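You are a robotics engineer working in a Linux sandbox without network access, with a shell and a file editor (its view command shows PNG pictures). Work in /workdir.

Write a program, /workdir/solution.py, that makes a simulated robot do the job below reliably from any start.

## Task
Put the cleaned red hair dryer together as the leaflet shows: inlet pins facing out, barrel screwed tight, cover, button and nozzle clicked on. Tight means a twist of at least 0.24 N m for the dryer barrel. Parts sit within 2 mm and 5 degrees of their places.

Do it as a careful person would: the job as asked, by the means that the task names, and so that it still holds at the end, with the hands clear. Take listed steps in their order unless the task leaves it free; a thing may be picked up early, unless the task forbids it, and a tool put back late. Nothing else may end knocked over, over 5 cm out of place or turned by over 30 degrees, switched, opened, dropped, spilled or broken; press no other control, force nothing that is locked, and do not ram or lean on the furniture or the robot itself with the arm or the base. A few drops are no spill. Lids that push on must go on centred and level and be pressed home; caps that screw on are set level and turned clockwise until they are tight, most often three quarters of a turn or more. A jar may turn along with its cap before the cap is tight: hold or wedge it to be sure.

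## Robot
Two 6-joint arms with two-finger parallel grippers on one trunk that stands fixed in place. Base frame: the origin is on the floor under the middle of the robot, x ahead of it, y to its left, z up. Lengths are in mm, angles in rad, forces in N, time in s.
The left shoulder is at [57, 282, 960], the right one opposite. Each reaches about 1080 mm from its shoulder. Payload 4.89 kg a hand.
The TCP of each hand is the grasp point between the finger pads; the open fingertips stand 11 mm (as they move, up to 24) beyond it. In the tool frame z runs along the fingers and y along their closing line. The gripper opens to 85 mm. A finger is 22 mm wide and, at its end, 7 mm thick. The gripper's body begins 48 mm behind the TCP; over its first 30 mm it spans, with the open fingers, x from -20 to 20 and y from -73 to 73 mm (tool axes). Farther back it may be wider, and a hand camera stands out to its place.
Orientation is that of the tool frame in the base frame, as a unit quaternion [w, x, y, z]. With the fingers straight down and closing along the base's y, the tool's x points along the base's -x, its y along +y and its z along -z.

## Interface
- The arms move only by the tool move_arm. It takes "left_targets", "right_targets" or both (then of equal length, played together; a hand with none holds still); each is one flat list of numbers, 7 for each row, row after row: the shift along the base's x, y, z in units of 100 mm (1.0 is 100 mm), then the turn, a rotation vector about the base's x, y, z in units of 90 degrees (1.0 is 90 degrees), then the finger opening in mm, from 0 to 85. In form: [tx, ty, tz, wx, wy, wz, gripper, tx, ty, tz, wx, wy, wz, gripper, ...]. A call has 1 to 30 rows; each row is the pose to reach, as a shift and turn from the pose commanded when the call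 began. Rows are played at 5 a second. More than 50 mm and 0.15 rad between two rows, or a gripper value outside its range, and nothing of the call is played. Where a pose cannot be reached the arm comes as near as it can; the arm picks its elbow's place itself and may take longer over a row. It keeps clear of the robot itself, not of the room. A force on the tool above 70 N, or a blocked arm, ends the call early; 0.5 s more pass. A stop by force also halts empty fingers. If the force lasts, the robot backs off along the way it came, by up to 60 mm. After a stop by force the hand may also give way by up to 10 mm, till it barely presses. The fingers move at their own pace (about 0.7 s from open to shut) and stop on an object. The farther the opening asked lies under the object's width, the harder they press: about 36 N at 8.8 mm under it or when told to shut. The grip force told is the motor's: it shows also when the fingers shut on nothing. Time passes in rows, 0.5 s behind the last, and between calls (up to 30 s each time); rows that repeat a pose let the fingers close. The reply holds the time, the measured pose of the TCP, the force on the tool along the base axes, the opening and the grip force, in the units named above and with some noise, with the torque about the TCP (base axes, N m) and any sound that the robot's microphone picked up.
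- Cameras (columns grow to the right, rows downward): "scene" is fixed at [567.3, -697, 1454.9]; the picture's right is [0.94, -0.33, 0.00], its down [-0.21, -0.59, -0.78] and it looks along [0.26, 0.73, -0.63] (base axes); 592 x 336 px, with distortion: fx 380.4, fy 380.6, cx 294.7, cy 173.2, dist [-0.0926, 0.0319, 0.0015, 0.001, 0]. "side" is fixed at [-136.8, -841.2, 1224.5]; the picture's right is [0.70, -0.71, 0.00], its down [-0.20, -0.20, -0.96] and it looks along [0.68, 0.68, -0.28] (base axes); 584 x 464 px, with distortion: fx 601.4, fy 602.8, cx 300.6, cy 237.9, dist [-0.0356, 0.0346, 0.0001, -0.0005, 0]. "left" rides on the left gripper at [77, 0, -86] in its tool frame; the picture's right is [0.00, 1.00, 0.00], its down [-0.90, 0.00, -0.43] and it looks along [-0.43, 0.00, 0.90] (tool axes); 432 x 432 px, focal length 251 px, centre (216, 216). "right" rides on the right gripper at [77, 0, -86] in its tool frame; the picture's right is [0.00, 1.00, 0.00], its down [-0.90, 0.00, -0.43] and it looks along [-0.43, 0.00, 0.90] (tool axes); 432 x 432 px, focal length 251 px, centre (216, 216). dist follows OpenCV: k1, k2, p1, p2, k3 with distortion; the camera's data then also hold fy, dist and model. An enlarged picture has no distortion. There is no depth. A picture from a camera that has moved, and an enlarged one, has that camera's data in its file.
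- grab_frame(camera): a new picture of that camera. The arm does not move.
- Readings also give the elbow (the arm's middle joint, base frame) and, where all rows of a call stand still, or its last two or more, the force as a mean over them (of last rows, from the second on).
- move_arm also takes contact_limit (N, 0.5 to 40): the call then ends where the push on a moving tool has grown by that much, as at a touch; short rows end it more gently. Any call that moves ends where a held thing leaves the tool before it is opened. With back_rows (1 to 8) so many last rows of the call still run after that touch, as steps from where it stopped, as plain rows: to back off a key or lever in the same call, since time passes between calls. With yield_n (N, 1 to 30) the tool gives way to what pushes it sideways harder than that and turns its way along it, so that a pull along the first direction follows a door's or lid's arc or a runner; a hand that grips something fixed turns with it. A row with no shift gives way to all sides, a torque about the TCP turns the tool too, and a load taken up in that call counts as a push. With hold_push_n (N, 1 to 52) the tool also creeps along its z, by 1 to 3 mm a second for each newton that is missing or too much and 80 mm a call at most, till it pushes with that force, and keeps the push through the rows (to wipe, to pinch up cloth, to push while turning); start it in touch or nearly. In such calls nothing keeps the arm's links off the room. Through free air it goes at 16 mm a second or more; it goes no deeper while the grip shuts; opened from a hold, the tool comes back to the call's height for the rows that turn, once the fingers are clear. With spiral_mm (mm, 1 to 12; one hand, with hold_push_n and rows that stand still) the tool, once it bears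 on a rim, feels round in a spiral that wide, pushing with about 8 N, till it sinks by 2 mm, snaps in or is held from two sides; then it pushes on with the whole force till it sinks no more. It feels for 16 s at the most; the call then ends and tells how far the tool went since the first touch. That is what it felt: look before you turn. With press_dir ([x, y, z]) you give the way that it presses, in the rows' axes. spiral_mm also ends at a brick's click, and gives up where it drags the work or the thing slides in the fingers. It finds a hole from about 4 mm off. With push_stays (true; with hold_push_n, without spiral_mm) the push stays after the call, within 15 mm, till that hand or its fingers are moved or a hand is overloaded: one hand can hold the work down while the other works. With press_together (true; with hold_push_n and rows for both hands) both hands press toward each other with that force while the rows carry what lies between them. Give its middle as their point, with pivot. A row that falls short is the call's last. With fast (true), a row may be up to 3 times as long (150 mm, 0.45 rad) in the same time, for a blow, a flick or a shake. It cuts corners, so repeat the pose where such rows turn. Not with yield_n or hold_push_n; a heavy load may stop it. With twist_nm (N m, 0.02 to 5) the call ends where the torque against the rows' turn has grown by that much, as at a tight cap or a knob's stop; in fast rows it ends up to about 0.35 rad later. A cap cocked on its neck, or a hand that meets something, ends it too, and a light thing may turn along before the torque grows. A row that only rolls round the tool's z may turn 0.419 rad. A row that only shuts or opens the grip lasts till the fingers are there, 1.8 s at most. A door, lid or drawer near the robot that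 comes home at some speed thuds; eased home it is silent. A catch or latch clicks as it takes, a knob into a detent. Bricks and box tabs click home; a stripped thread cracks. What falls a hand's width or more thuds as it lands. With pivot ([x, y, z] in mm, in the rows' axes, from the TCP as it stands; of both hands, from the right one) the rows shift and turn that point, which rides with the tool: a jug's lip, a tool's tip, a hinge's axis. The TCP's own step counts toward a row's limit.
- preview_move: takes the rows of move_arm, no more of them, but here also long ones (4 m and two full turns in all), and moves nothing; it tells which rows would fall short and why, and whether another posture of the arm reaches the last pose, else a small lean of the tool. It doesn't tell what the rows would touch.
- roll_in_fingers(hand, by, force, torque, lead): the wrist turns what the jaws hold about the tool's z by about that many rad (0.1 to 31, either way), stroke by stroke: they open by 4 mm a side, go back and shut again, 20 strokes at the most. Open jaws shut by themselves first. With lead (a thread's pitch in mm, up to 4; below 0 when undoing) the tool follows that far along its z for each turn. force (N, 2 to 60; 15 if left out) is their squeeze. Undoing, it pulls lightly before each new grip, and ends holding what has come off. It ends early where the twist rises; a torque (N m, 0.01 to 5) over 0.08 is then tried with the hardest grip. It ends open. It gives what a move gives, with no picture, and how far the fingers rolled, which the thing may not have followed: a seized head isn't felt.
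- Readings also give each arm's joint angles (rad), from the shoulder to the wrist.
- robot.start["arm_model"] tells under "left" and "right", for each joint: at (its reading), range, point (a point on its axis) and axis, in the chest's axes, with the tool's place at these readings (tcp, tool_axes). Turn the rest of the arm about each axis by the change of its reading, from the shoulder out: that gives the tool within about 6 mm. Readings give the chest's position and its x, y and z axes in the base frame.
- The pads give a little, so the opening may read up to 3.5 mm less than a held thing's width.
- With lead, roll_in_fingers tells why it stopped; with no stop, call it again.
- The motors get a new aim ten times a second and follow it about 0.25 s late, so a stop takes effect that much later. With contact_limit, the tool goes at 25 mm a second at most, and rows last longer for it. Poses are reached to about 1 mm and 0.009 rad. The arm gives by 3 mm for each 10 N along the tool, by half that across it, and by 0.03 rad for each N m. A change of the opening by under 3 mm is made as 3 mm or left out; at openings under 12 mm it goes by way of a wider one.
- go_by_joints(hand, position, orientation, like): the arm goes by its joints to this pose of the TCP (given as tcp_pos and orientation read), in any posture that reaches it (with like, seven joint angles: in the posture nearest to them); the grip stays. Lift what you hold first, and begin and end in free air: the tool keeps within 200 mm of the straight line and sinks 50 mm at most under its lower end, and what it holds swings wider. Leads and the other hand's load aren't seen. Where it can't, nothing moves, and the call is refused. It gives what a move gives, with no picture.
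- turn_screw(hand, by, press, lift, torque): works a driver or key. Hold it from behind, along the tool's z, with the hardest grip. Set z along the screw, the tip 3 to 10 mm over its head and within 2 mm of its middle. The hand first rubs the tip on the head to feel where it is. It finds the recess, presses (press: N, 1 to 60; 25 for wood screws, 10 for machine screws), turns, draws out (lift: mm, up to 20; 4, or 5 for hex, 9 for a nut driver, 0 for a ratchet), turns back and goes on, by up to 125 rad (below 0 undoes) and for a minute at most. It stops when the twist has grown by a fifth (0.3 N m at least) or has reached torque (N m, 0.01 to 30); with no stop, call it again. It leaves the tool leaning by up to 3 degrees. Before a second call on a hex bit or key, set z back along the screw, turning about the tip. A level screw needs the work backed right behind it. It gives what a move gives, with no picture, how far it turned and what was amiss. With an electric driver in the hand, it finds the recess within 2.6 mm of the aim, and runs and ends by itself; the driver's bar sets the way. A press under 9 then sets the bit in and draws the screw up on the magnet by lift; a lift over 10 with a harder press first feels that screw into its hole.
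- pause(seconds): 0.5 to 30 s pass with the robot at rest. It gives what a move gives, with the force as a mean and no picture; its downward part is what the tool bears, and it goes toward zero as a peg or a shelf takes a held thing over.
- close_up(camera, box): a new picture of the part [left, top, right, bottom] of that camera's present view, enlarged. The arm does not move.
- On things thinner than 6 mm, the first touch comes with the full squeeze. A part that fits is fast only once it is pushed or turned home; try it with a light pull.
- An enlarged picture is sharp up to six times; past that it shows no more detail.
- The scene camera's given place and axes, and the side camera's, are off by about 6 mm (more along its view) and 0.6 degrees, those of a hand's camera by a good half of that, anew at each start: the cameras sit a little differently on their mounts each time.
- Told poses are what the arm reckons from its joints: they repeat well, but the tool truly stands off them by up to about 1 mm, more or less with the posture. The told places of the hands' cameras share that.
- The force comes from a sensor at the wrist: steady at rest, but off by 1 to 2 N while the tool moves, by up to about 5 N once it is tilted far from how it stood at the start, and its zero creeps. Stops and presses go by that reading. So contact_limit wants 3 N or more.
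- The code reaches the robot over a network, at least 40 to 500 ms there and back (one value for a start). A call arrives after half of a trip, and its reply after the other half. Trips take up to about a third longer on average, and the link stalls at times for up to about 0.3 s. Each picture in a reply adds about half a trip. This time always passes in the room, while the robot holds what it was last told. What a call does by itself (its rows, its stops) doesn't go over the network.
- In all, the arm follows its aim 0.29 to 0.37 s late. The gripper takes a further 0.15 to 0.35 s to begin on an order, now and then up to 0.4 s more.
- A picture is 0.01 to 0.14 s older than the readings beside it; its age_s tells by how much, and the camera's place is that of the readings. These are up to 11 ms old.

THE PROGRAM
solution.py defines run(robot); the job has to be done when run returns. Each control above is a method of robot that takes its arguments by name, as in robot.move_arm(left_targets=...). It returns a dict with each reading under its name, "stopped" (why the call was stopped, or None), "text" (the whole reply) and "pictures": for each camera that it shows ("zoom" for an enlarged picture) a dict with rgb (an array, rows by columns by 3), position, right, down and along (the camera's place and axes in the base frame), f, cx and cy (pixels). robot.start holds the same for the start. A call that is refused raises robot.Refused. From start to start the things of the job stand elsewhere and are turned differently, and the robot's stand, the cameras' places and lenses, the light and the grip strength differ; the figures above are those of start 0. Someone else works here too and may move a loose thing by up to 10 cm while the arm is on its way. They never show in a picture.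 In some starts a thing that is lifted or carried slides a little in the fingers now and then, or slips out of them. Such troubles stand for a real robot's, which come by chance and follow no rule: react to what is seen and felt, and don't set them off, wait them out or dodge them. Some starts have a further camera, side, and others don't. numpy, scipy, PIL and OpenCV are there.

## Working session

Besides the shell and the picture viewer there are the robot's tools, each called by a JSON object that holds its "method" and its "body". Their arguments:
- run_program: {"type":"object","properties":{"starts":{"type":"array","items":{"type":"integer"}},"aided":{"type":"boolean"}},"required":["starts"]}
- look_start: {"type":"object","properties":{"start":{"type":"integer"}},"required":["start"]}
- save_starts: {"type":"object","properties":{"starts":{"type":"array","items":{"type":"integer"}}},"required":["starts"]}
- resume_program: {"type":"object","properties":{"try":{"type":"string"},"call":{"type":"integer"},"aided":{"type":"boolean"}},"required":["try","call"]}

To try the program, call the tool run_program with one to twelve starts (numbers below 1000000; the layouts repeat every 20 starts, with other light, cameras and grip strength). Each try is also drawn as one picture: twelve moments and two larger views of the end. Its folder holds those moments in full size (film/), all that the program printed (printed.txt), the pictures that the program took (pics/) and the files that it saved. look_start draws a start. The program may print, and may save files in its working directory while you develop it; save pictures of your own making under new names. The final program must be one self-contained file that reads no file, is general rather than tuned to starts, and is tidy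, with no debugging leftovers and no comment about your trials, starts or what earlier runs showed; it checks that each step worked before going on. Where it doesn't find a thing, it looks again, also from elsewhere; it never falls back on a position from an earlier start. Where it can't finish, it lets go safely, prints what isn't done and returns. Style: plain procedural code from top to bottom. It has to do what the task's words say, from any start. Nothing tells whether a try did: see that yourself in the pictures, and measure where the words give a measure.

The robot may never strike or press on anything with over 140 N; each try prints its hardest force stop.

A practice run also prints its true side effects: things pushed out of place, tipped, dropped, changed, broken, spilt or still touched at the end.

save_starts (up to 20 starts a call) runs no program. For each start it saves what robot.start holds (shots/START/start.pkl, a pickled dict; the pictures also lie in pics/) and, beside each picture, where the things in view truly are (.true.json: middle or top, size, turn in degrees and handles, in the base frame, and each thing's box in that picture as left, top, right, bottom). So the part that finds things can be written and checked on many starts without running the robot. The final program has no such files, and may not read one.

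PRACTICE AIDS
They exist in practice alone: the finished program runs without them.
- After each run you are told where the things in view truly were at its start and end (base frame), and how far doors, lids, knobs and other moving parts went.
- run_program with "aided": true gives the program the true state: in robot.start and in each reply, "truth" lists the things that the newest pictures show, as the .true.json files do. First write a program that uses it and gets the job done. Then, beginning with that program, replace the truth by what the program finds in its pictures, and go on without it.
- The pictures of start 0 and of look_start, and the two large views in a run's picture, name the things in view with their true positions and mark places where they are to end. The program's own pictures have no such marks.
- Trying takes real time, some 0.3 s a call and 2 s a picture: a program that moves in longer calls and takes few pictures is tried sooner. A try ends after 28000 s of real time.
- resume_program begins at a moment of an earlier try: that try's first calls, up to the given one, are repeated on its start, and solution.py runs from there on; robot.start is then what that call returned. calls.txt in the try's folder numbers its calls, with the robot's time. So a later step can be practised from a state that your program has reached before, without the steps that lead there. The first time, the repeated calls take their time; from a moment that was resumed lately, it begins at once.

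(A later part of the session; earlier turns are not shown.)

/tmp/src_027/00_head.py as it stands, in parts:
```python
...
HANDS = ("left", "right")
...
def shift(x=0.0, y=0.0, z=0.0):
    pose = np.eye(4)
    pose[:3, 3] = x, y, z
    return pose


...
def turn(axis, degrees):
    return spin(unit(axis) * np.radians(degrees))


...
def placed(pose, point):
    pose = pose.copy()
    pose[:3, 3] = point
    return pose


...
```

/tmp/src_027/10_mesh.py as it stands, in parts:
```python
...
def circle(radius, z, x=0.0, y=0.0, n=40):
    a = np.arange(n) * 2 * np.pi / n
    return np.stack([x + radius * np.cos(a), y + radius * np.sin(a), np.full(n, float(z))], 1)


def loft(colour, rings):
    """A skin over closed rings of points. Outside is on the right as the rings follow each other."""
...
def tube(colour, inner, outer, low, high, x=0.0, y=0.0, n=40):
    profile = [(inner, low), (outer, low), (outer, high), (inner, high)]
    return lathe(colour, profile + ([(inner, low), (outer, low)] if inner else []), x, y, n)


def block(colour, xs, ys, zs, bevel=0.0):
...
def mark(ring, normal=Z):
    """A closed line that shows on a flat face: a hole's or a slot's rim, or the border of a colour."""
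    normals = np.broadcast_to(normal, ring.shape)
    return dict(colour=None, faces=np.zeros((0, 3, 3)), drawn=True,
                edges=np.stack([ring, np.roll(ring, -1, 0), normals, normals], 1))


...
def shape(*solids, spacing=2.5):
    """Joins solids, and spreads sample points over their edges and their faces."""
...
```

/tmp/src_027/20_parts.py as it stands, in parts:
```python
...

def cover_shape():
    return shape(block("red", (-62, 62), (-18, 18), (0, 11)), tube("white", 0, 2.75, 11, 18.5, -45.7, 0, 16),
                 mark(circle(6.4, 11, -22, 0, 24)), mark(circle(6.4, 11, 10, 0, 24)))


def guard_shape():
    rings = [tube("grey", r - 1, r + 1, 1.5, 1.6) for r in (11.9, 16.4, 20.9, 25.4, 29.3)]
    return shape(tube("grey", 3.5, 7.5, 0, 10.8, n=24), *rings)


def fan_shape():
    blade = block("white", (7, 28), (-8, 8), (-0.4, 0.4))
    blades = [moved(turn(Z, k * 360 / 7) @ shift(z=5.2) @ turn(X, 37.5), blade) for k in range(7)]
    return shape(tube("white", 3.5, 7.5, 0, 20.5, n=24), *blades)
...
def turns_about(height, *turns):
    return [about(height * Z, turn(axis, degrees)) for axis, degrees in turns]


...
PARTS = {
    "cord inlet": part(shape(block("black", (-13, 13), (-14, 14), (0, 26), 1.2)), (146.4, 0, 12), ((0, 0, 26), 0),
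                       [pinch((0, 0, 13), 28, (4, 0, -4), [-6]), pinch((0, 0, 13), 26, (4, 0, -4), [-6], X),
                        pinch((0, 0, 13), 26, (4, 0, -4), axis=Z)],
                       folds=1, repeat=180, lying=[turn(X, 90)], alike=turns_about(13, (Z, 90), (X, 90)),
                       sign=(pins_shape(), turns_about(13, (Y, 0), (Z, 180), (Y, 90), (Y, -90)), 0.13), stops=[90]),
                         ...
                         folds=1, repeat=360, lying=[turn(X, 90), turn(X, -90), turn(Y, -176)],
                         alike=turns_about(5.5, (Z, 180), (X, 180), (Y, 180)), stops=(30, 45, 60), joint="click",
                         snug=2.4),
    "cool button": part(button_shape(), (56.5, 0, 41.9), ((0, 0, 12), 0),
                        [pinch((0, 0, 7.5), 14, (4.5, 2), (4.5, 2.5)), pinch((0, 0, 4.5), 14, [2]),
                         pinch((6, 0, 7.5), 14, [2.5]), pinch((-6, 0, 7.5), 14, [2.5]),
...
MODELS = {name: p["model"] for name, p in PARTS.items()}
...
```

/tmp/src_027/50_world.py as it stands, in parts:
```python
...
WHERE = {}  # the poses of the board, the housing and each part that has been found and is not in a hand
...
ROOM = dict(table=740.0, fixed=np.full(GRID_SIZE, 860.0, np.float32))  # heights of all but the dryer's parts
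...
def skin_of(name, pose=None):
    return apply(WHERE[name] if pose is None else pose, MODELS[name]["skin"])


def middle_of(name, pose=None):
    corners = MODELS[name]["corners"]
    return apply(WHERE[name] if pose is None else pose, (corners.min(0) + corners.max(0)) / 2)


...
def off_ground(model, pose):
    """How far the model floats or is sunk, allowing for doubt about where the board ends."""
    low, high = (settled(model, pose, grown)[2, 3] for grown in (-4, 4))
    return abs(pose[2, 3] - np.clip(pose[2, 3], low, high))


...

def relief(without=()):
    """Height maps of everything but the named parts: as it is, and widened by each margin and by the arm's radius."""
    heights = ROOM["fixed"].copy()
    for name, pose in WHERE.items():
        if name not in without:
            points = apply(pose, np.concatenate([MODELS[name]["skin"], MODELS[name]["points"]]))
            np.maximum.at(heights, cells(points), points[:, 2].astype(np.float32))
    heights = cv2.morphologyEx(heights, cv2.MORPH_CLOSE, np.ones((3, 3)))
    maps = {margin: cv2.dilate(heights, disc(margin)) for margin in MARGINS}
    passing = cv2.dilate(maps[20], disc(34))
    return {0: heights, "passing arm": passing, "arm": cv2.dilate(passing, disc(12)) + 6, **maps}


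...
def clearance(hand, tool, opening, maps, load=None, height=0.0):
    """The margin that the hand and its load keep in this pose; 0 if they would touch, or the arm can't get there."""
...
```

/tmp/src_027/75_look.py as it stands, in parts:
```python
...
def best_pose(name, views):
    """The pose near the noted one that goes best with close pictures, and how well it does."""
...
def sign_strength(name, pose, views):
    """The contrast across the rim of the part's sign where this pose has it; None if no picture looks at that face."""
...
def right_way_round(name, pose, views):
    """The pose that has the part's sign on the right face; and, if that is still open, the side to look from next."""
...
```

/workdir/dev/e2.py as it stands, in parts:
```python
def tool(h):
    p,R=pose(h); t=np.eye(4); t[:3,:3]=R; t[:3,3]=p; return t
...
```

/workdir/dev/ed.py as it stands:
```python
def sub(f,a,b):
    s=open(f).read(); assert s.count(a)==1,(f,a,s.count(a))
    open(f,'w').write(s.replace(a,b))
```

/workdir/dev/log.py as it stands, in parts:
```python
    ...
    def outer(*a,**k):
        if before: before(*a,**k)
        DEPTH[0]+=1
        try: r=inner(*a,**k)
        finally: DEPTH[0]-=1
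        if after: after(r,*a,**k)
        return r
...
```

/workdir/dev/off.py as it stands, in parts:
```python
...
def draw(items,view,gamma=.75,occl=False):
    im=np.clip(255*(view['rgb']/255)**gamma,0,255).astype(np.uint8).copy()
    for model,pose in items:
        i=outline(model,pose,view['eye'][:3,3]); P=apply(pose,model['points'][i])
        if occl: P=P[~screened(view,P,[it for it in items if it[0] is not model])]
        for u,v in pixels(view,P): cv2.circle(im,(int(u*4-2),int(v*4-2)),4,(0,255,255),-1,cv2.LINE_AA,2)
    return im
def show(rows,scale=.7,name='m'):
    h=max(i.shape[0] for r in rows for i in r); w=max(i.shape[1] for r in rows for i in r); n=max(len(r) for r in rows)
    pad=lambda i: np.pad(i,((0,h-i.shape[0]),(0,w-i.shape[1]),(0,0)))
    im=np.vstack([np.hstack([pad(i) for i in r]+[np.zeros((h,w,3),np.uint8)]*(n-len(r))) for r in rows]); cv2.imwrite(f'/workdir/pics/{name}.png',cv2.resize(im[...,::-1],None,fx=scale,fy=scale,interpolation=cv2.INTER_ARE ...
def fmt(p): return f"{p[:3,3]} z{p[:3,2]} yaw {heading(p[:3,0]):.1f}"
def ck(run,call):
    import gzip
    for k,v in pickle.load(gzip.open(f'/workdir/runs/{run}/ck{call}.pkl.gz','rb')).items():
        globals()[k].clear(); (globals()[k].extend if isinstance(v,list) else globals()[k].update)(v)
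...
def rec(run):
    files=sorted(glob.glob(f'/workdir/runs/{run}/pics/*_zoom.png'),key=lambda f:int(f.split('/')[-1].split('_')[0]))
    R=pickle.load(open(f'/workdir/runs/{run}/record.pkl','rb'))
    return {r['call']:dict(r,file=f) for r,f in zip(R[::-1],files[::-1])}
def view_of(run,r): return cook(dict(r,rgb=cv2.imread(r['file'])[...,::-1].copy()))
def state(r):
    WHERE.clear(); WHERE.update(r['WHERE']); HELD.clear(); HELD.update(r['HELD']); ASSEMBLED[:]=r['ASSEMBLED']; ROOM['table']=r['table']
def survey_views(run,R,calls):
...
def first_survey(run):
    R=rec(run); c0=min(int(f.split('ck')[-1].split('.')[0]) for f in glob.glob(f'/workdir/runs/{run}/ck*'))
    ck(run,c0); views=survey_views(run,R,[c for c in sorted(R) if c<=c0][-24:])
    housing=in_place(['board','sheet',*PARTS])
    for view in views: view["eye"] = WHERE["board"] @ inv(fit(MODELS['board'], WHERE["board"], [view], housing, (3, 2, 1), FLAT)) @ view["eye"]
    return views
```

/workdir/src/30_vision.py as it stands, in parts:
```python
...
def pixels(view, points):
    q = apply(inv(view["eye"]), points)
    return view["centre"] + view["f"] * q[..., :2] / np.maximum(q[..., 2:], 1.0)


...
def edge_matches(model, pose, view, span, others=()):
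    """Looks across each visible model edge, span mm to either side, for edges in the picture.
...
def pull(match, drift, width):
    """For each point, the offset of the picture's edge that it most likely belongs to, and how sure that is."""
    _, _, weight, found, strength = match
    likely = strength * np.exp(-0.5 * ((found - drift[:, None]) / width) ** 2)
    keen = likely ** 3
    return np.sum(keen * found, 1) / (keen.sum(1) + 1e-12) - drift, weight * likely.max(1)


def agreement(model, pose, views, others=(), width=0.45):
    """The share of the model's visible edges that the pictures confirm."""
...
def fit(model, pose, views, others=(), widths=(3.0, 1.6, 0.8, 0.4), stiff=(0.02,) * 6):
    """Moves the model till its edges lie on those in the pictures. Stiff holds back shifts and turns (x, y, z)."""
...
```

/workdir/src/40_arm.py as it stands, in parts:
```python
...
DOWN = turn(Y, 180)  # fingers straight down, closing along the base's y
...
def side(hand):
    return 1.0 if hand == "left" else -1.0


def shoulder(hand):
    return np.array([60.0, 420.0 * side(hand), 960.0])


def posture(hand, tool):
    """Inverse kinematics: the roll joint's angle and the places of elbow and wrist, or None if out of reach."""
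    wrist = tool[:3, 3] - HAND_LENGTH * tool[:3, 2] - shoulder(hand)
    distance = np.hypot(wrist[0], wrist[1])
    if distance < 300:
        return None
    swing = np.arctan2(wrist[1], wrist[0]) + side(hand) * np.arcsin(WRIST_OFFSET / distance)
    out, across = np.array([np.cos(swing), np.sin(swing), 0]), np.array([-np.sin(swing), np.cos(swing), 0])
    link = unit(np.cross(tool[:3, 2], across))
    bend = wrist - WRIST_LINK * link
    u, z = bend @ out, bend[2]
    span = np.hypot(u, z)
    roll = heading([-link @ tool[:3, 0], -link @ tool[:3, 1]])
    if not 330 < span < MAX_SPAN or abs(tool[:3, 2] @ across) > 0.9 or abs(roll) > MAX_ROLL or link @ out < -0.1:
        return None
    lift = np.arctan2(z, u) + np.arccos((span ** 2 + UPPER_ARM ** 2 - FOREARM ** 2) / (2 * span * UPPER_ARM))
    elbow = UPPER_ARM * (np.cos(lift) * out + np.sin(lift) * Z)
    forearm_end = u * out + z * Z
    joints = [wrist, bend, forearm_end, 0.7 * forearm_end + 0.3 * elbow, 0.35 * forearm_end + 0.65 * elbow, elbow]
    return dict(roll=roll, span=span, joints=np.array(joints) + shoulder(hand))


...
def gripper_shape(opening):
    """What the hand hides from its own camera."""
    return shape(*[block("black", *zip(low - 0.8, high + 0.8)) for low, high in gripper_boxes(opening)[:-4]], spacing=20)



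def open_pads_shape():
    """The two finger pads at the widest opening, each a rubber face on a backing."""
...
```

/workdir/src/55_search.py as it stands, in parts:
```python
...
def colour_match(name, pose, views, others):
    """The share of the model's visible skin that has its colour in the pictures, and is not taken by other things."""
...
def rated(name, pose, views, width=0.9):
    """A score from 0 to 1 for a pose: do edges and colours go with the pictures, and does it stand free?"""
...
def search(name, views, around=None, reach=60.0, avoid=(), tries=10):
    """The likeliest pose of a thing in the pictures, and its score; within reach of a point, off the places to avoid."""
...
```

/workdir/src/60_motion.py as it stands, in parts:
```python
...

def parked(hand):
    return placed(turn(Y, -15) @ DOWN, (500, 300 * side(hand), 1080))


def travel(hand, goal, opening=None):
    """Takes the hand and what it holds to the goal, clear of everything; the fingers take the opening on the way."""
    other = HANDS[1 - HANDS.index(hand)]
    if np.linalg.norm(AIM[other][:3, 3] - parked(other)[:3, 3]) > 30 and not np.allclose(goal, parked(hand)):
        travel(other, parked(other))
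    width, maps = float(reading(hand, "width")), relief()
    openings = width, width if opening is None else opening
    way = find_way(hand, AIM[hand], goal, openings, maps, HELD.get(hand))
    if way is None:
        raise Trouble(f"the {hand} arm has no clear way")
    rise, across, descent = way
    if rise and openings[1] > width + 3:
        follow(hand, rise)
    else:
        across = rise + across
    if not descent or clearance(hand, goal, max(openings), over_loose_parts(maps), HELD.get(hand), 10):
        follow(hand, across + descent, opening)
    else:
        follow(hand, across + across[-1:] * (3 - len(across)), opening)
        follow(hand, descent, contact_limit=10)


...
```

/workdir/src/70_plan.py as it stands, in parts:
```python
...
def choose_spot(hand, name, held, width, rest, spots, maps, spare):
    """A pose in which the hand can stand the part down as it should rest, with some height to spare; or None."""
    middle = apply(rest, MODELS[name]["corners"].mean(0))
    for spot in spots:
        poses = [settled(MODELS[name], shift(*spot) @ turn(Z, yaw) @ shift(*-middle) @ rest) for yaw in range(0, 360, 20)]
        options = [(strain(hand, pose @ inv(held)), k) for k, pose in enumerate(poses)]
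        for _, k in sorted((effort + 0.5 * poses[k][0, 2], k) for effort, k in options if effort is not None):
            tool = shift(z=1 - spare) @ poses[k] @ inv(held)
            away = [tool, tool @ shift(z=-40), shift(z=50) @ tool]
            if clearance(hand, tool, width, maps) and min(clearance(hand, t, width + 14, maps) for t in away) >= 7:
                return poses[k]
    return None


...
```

View /workdir/pics/m.png

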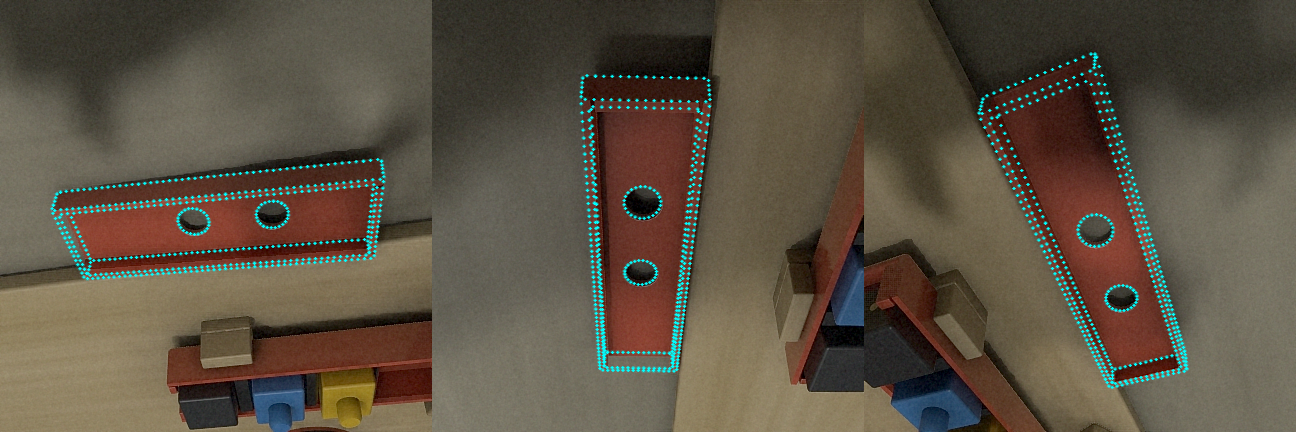

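```bash
cd /workdir && python3 - <<'EOF'
exec(open('dev/ed.py').read())
# cover
sub('src/20_parts.py','''    return shape(block("red", (-62, 62), (-18, 18), (0, 11)), tube("white", 0, 2.75, 11, 18.5, -45.7, 0, 16),
                 mark(circle(6.4, 11, -22, 0, 24)), mark(circle(6.4, 11, 10, 0, 24)))
''','''    corners = np.array([(-1, -1, 1), (1, -1, 1), (1, 1, 1), (-1, 1, 1)])
    profile = (0, 0, 9), (59.5, 15.5, 9), (59.5, 15.5, 0), (62, 18, 0), (62, 18, 11), (0, 0, 11)
    holes = [mark(circle(6.4, z, x, 0, 24), normal) for x in (-22, 10) for z, normal in ((11, Z), (9, -Z))]
    return shape(loft("red", [corners * size for size in profile]), tube("white", 0, 2.75, 11, 18.5, -45.7, 0, 16), *holes)
''')
sub('src/20_parts.py','''                         alike=turns_about(5.5, (Z, 180), (X, 180), (Y, 180)), stops=(30, 45, 60), joint="click",
                         snug=2.4),''','''                         alike=turns_about(5.5, (Z, 180), (X, 180), (Y, 180)),
                         sign=(shape(mark(circle(2.75, 18.5, -45.7, 0, 16))),
                               turns_about(5.5, (Y, 0), (Z, 180), (X, 180), (Y, 180)), 0.15),
                         stops=(30, 45, 60), joint="click", snug=2.4),''')
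# other arm
sub('src/60_motion.py','''def parked(hand):
    return placed(turn(Y, -15) @ DOWN, (500, 300 * side(hand), 1080))


''','')
sub('src/60_motion.py','''    other = HANDS[1 - HANDS.index(hand)]
    if np.linalg''','''    other = other_hand(hand)
    if np.linalg''')
sub('src/40_arm.py','''def posture(hand, tool):
''','''def other_hand(hand):
    return HANDS[1 - HANDS.index(hand)]


@lru_cache(None)
def parked(hand):
    return placed(turn(Y, -15) @ DOWN, (480, 300 * side(hand), 1080))


def near_parked(hand, points):
    """Whether any of the points is close to this hand or its wrist, where they wait while the other hand works."""
    back, offsets = -parked(hand)[:3, 2], points - parked(hand)[:3, 3]
    return np.linalg.norm(offsets - np.outer(np.clip(offsets @ back, 0, 340), back), axis=1).min() < 180


def posture(hand, tool):
''')
sub('src/40_arm.py','''    return dict(roll=roll, span=span, joints=np.array(joints) + shoulder(hand))
''','''    joints = np.array(joints) + shoulder(hand)
    if near_parked(other_hand(hand), np.vstack([joints, tool[:3, 3], tool[:3, 3] - 120 * tool[:3, 2]])):
        return None
    return dict(roll=roll, span=span, joints=joints)
''')
sub('src/40_arm.py','''spacing=20)



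def open''','''spacing=20)


def open''')
# height map
sub('src/50_world.py','''def relief(without=()):
    """Height maps of everything but the named parts: as it is, and widened by each margin and by the arm's radius."""
    heights = ROOM["fixed"].copy()
''','''def height_map(without=()):
    """The height of everything but the named parts, for each cell of the table."""
    heights = ROOM["fixed"].copy()
''')
sub('src/50_world.py','''    heights = cv2.morphologyEx(heights, cv2.MORPH_CLOSE, np.ones((3, 3)))
    maps =''','''    return cv2.morphologyEx(heights, cv2.MORPH_CLOSE, np.ones((3, 3)))


def relief(without=()):
    """The height map, widened by each margin and by the arm's radius."""
    heights = height_map(without)
    maps =''')
sub('src/50_world.py','return {0: heights, "passing arm"','return {"passing arm"')
sub('src/70_plan.py','if clearance(hand, tool, width, maps) and min(','if clearance(hand, tool, width, maps, (name, held)) and min(')
EOF
grep -n 'relief(.*)\[0\]' src/*.py; sed -i -E 's/relief\(([^()]*)\)\[0\]/height_map(\1)/' src/*.py; grep -n 'height_map' src/*.py | cut -c1-140; cat > /tmp/t9.py <<'EOF'
exec(open('/workdir/dev/off.py').read())
import time
# peg contrast on upright covers and on the overturned one
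for run in ('028_start283','027_start260','027_start264','027_start276','027_start279','025_start248'):
    R=rec(run); first_survey(run); name='handle cover'
    calls=[int(f.split('/o')[-1].split('_')[0]) for f in sorted(glob.glob(f'runs/{run}/o*look_handle_cover.jpg'))]
    for pair in ([calls[:2]]+([[461,463],[502,504]] if '283' in run else [])):
        state(R[pair[1]]); V=[view_of(run,R[c]) for c in pair]
        p,sure=best_pose(name,V); print(run,pair,fmt(p),round(sure,2),[sign_strength(name,p@w,V) for w in PARTS[name]['sign'][1]], fmt(right_way_round(name,p,V)[0]))
EOF
python3 /tmp/t9.py
```

```text
src/55_search.py:198:    taken = np.abs(relief([name])[0] - ROOM["table"]) > 45 if "board" in WHERE else np.zeros(GRID_SIZE, bool)
src/60_motion.py:133:    maps, clear = over_loose_parts(relief()), relief(without)[0]
src/70_plan.py:130:    points, heights = grid_points()[::2, ::2], relief(without)[0][::2, ::2]
src/75_look.py:108:    sign, normal, heights = PARTS[name]["sign"][0], sign_normal(name, pose), relief([name])[0]
src/50_world.py:68:def height_map(without=()):
src/50_world.py:80:    heights = height_map(without)
src/55_search.py:198:    taken = np.abs(height_map([name]) - ROOM["table"]) > 45 if "board" in WHERE else np.zeros(GRID_SIZE, bool)
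src/60_motion.py:133:    maps, clear = over_loose_parts(relief()), height_map(without)
src/70_plan.py:130:    points, heights = grid_points()[::2, ::2], height_map(without)[::2, ::2]
src/75_look.py:108:    sign, normal, heights = PARTS[name]["sign"][0], sign_normal(name, pose), height_map([name])
028_start283 [373, 375] [ 681.59 -241.57  740.93] z[0. 0. 1.] yaw -112.1 0.61 [0.2307431697845459, 0.0354122668504715, None, None] [ 681.59 -241.57  740.93] z[0. 0. 1.] yaw -112.1
028_start283 [461, 463] [712.68 -52.37 738.71] z[ 0.13 -0.07  0.99] yaw -90.4 0.48 [0.1815362200140953, 0.16284741461277008, None, None] [712.68 -52.37 738.71] z[ 0.13 -0.07  0.99] yaw -90.4
028_start283 [502, 504] [712.56 -52.9  742.82] z[ 0.06 -0.1   0.99] yaw 91.0 0.43 [0.08818276971578598, 0.1492190882563591, None, None] [713.19 -53.99 753.75] z[-0.06  0.1  -0.99] yaw -89.0
027_start260 [139, 141] [ 860.76 -260.93  745.63] z[ 0.15 -0.32  0.94] yaw 25.8 0.64 [0.28849179297685623, 0.012593448162078857, None, None] [ 860.76 -260.93  745.63] z[ 0.15 -0.32  0.94] yaw 25.8
027_start264 [206, 208] [662.16 -92.22 739.53] z[0. 0. 1.] yaw 80.9 0.72 [0.19061332195997238, 0.03508676588535309, None, None] [662.16 -92.22 739.53] z[0. 0. 1.] yaw 80.9
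027_start276 [180, 182] [690.32 -87.51 740.26] z[ 0. -0.  1.] yaw -69.7 0.75 [0.1498822271823883, 0.031137511134147644, None, None] [690.32 -87.51 751.26] z[-0.  0. -1.] yaw -69.7
027_start279 [219, 221] [ 824.42 -170.45  751.77] z[ 0. -0.  1.] yaw -90.1 0.72 [0.20201948285102844, 0.03746563196182251, None, None] [ 824.42 -170.45  751.77] z[ 0. -0.  1.] yaw -90.1
025_start248 [54, 56] [ 841.17 -260.74  747.9 ] z[ 0.01 -0.11  0.99] yaw -68.4 0.59 [0.4454358145594597, 0.02165527641773224, None, None] [ 841.17 -260.74  747.9 ] z[ 0.01 -0.11  0.99] yaw -68.4
```

```bash
cd /workdir && cat > /tmp/t8.py <<'EOF'
exec(open('/workdir/dev/off.py').read())
run='028_start283'; R=rec(run); ck(run,459); name='handle cover'
calls=[c for c in sorted(R) if 459<c<=466 or 500<c<=507]; V=[view_of(run,R[c]) for c in calls]
m=MODELS[name]
best=max((fit(m,shift(712,-54,z)@turn(Z,a)@turn(Y,180+b),V) for a in (90,-90) for z in (752,756) for b in (0,4,-4)),key=lambda p:agreement(m,p,V))
ims=[]
for v in V[:3]:
    im=draw([],v,.6); im=cv2.resize(im,None,fx=2,fy=2,interpolation=cv2.INTER_CUBIC)
    mt=edge_matches(m,best,v,1.35); s=pull(mt,np.zeros(len(mt[0])),.45)[1]/mt[2]
    for (u,w),q in zip(pixels(v,mt[0])*2,s): cv2.circle(im,(int(u),int(w)),1,(0,255,0) if q>.4 else (0,100,255),-1)
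    uv=pixels(v,skin_of(name,best))*2; a=np.maximum(0,uv.min(0)-15).astype(int); b=(uv.max(0)+15).astype(int); im=im[a[1]:b[1],a[0]:b[0]]
    ims.append(im if im.shape[1]>im.shape[0] else np.ascontiguousarray(np.rot90(im)))
show([[i] for i in ims],1.2)
EOF
python3 /tmp/t8.py
```

```text
(no output)
```

View /workdir/pics/m.png

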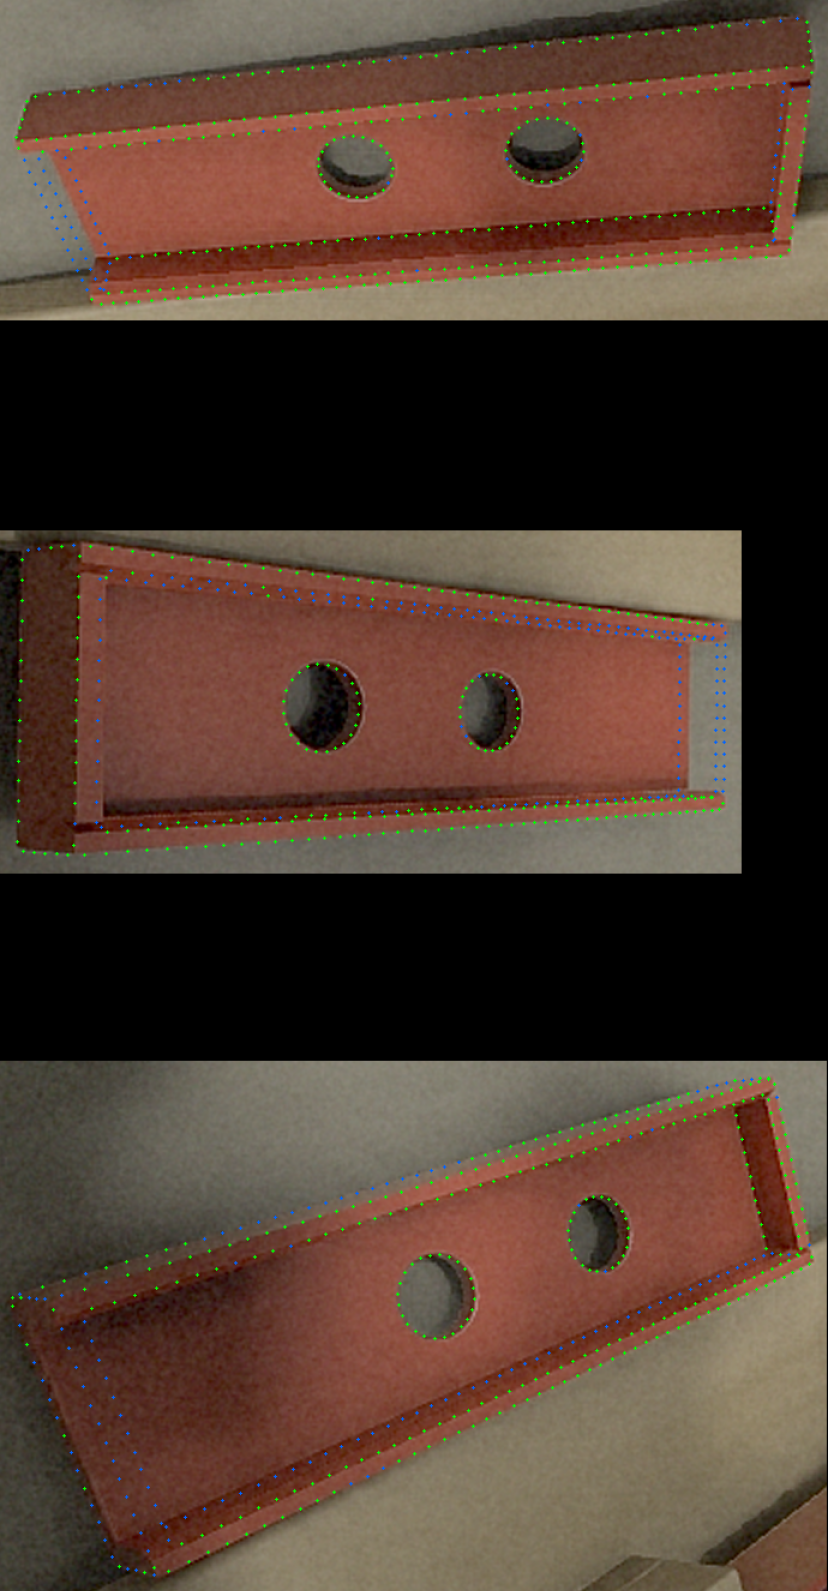

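```bash
cd /workdir && python3 - <<'EOF'
exec(open('dev/ed.py').read())
s=open('src/20_parts.py').read()
a=s.index('def cover_shape'); b=s.index('def guard_shape')
s=s[:a]+'''def cover_shape():
    def section(x, outer, inner):
        half = [(outer[0], 0), outer, (-outer[0], outer[1]), (-outer[0], 0)]
        return [(x, y, z) for y, z in half + [(-inner[0], 0), (-inner[0], inner[1]), inner, (inner[0], 0)]]

    walls, end = ((18, 11), (15.5, 9)), ((16.7, 10), (16.7, 10))
    channel = loft("red", [section(-62, *end), section(-62, *walls), section(62, *walls), section(62, *end)])
    holes = [mark(circle(6.4, z, x, 0, 24), normal) for x in (-22, 10) for z, normal in ((11, Z), (9, -Z))]
    return shape(channel, block("red", (-61.9, -59), (-15.5, 15.5), (0, 9)), *holes,
                 tube("white", 0, 2.75, 11, 18.5, -45.7, 0, 16))


'''+s[b:]
open('src/20_parts.py','w').write(s)
sub('src/20_parts.py','''                         alike=turns_about(5.5, (Z, 180), (X, 180), (Y, 180)),
                         sign=(shape(mark(circle(2.75, 18.5, -45.7, 0, 16))),
                               turns_about(5.5, (Y, 0), (Z, 180), (X, 180), (Y, 180)), 0.15),
                         stops=(30, 45, 60), joint="click", snug=2.4),''','''                         alike=turns_about(5.5, (Z, 180), (X, 180), (Y, 180)) + turns_about(10, (X, 180), (Y, 180)),
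                         stops=(30, 45, 60), joint="click", snug=2.4),''')
EOF
cat > /tmp/t9.py <<'EOF'
exec(open('/workdir/dev/off.py').read())
m=MODELS['handle cover']; print('volume',np.sum(np.einsum('ij,ij->i',m['faces'][:,0],np.cross(m['faces'][:,1],m['faces'][:,2])))/6)
for run in ('028_start283','027_start260','027_start264','027_start276','025_start248'):
    R=rec(run); first_survey(run); name='handle cover'
    calls=[int(f.split('/o')[-1].split('_')[0]) for f in sorted(glob.glob(f'runs/{run}/o*look_handle_cover.jpg'))]
    for pair in ([calls[:2]]+([[461,463],[502,504],[557,559]] if '283' in run else [])):
        state(R[pair[1]]); V=[view_of(run,R[c]) for c in pair]
        p,sure=best_pose(name,V); print(run,pair,fmt(p),round(sure,2),np.array([agreement(m,fit(m,p@w,V,widths=(2,1,.6,.4)),V) for w in PARTS[name]['alike']]))
EOF
python3 /tmp/t9.py
```

```text
volume 15490.74260743566
028_start283 [373, 375] [ 681.58 -241.6   740.93] z[0. 0. 1.] yaw -112.1 0.63 [0.63 0.52 0.31 0.3  0.27 0.28]
028_start283 [461, 463] [713.19 -50.93 740.74] z[ 0.05 -0.07  1.  ] yaw -90.6 0.49 [0.49 0.49 0.45 0.4  0.3  0.22]
028_start283 [502, 504] [711.01 -53.61 744.82] z[ 0.06 -0.07  1.  ] yaw 89.6 0.42 [0.42 0.42 0.5  0.55 0.26 0.22]
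028_start283 [557, 559] [712.2  -54.53 745.14] z[-0.   -0.07  1.  ] yaw 90.1 0.46 [0.46 0.45 0.4  0.56 0.3  0.3 ]
027_start260 [139, 141] [ 860.71 -260.95  745.67] z[ 0.16 -0.32  0.94] yaw 25.9 0.65 [0.65 0.55 0.35 0.34 0.32 0.29]
027_start264 [206, 208] [662.16 -92.2  739.53] z[ 0. -0.  1.] yaw 80.9 0.68 [0.68 0.59 0.35 0.36 0.32 0.29]
027_start276 [180, 182] [690.33 -87.54 740.25] z[0. 0. 1.] yaw -69.7 0.75 [0.76 0.62 0.33 0.32 0.31 0.31]
025_start248 [54, 56] [ 841.19 -260.85  747.98] z[ 0.01 -0.12  0.99] yaw -68.4 0.57 [0.57 0.48 0.28 0.29 0.2  0.16]
```

```bash
cd /workdir && sed -i 's/ + turns_about(10, (X, 180), (Y, 180)),/,/' src/20_parts.py && cat > /tmp/t9.py <<'EOF'
exec(open('/workdir/dev/off.py').read())
m=MODELS['handle cover']
run='028_start283'; R=rec(run); first_survey(run); name='handle cover'
for pair in [[461,463],[502,504],[557,559]]:
    state(R[pair[1]]); V=[view_of(run,R[c]) for c in pair]
    f,sc=search(name,V,middle_of(name),55,tries=6); print('search',fmt(f),sc)
    p,sure=best_pose(name,V); print(run,pair,fmt(p),round(sure,2))
    for widths in ((1,.6,.4),(3,2,1,.6,.4)):
      for w in PARTS[name]['alike'][::3]:
        q=fit(m,p@w,V,widths=widths); print('    ',widths,fmt(q),np.array([agreement(m,q,V),colour_match(name,q,V,[]),off_ground(m,q),rated(name,q,V,.4)]))
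for run,call in (('028_start283',459),('028_start283',500),('028_start283',555)):
    ck(run,call); V=survey_views(run,R,[c for c in sorted(R) if c<=call][-24:]); WHERE.pop(name)
    f,sc=search(name,V); print('survey',fmt(f),sc)
    q=fit(m,shift(711.5,-54.9,755.4)@turn(Z,90)@turn(Y,184),V,widths=(2.5,1.6,1.1,.8)); print('  true?',fmt(q),rated(name,q,V))
    q=fit(m,shift(711.5,-54.9,755.4)@turn(Z,-90)@turn(Y,176),V,widths=(2.5,1.6,1.1,.8)); print('  true?',fmt(q),rated(name,q,V))
EOF
python3 /tmp/t9.py
```

```text
search [713.79 -56.27 741.58] z[-0.03 -0.07  1.  ] yaw 89.5 0.48297878041874837
028_start283 [461, 463] [713.19 -50.93 740.74] z[ 0.05 -0.07  1.  ] yaw -90.6 0.49
     (1, 0.6, 0.4) [713.19 -50.93 740.74] z[ 0.05 -0.07  1.  ] yaw -90.6 [0.49 0.82 3.37 0.34]
     (1, 0.6, 0.4) [713.63 -52.33 751.59] z[-0.05  0.07 -1.  ] yaw 89.7 [0.4  0.74 9.61 0.01]
     (3, 2, 1, 0.6, 0.4) [712.69 -52.08 738.7 ] z[ 0.13 -0.07  0.99] yaw -90.5 [0.47 0.9  7.04 0.07]
     (3, 2, 1, 0.6, 0.4) [714.27 -55.92 751.16] z[ 0.    0.11 -0.99] yaw 90.8 [ 0.35  0.84 11.73  0.  ]
search [713.53 -55.04 741.44] z[ 0.05 -0.08  1.  ] yaw 90.0 0.41292218467836495
028_start283 [502, 504] [711.01 -53.61 744.82] z[ 0.06 -0.07  1.  ] yaw 89.6 0.42
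     (1, 0.6, 0.4) [711.01 -53.61 744.82] z[ 0.06 -0.07  1.  ] yaw 89.6 [0.42 0.74 0.   0.34]
     (1, 0.6, 0.4) [710.93 -54.09 757.55] z[-0.01  0.05 -1.  ] yaw -90.9 [0.55 0.78 0.   0.33]
     (3, 2, 1, 0.6, 0.4) [712.83 -52.79 742.19] z[ 0.07 -0.12  0.99] yaw 91.5 [0.4  0.81 5.5  0.11]
     (3, 2, 1, 0.6, 0.4) [710.92 -54.1  757.55] z[-0.01  0.05 -1.  ] yaw -90.9 [0.55 0.78 0.   0.33]
search [713.39 -59.76 741.4 ] z[ 0.05 -0.06  1.  ] yaw 89.8 0.4370628059257195
028_start283 [557, 559] [712.2  -54.53 745.14] z[-0.   -0.07  1.  ] yaw 90.1 0.46
     (1, 0.6, 0.4) [712.2  -54.53 745.14] z[-0.   -0.07  1.  ] yaw 90.1 [0.46 0.79 0.   0.4 ]
     (1, 0.6, 0.4) [712.   -55.19 756.32] z[-0.01  0.07 -1.  ] yaw -90.2 [0.56 0.81 0.   0.34]
     (3, 2, 1, 0.6, 0.4) [713.59 -53.39 741.49] z[ 0.05 -0.12  0.99] yaw 92.3 [ 0.39  0.79 18.4   0.  ]
     (3, 2, 1, 0.6, 0.4) [712.   -55.19 756.32] z[-0.01  0.07 -1.  ] yaw -90.2 [0.56 0.82 0.   0.34]
survey [711.31 -55.1  756.46] z[ 0.05  0.08 -1.  ] yaw -90.0 0.35013557217566965
  true? [711.36 -54.95 756.9 ] z[ 0.06  0.07 -1.  ] yaw -89.9 0.37661855897834373
  true? [711.63 -54.43 753.57] z[ 0.06 -0.03 -1.  ] yaw 89.7 0.33238543981219687
survey [711.56 -58.17 747.41] z[-0.12 -0.03  0.99] yaw -90.8 0.5223085946308602
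  true? [710.91 -54.68 755.27] z[ 0.16  0.04 -0.99] yaw -90.6 0.42115588184112185
  true? [710.76 -55.21 756.25] z[ 0.17 -0.01 -0.98] yaw 89.0 0.3828020096448478
survey [713.47 -59.26 746.4 ] z[-0.33  0.1   0.94] yaw -93.2 0.4432299072073508
  true? [711.97 -55.13 753.07] z[-0.01  0.04 -1.  ] yaw -90.3 0.42143766600923677
  true? [712.25 -55.61 751.97] z[-0.01 -0.   -1.  ] yaw 89.1 0.2841729228171429
```

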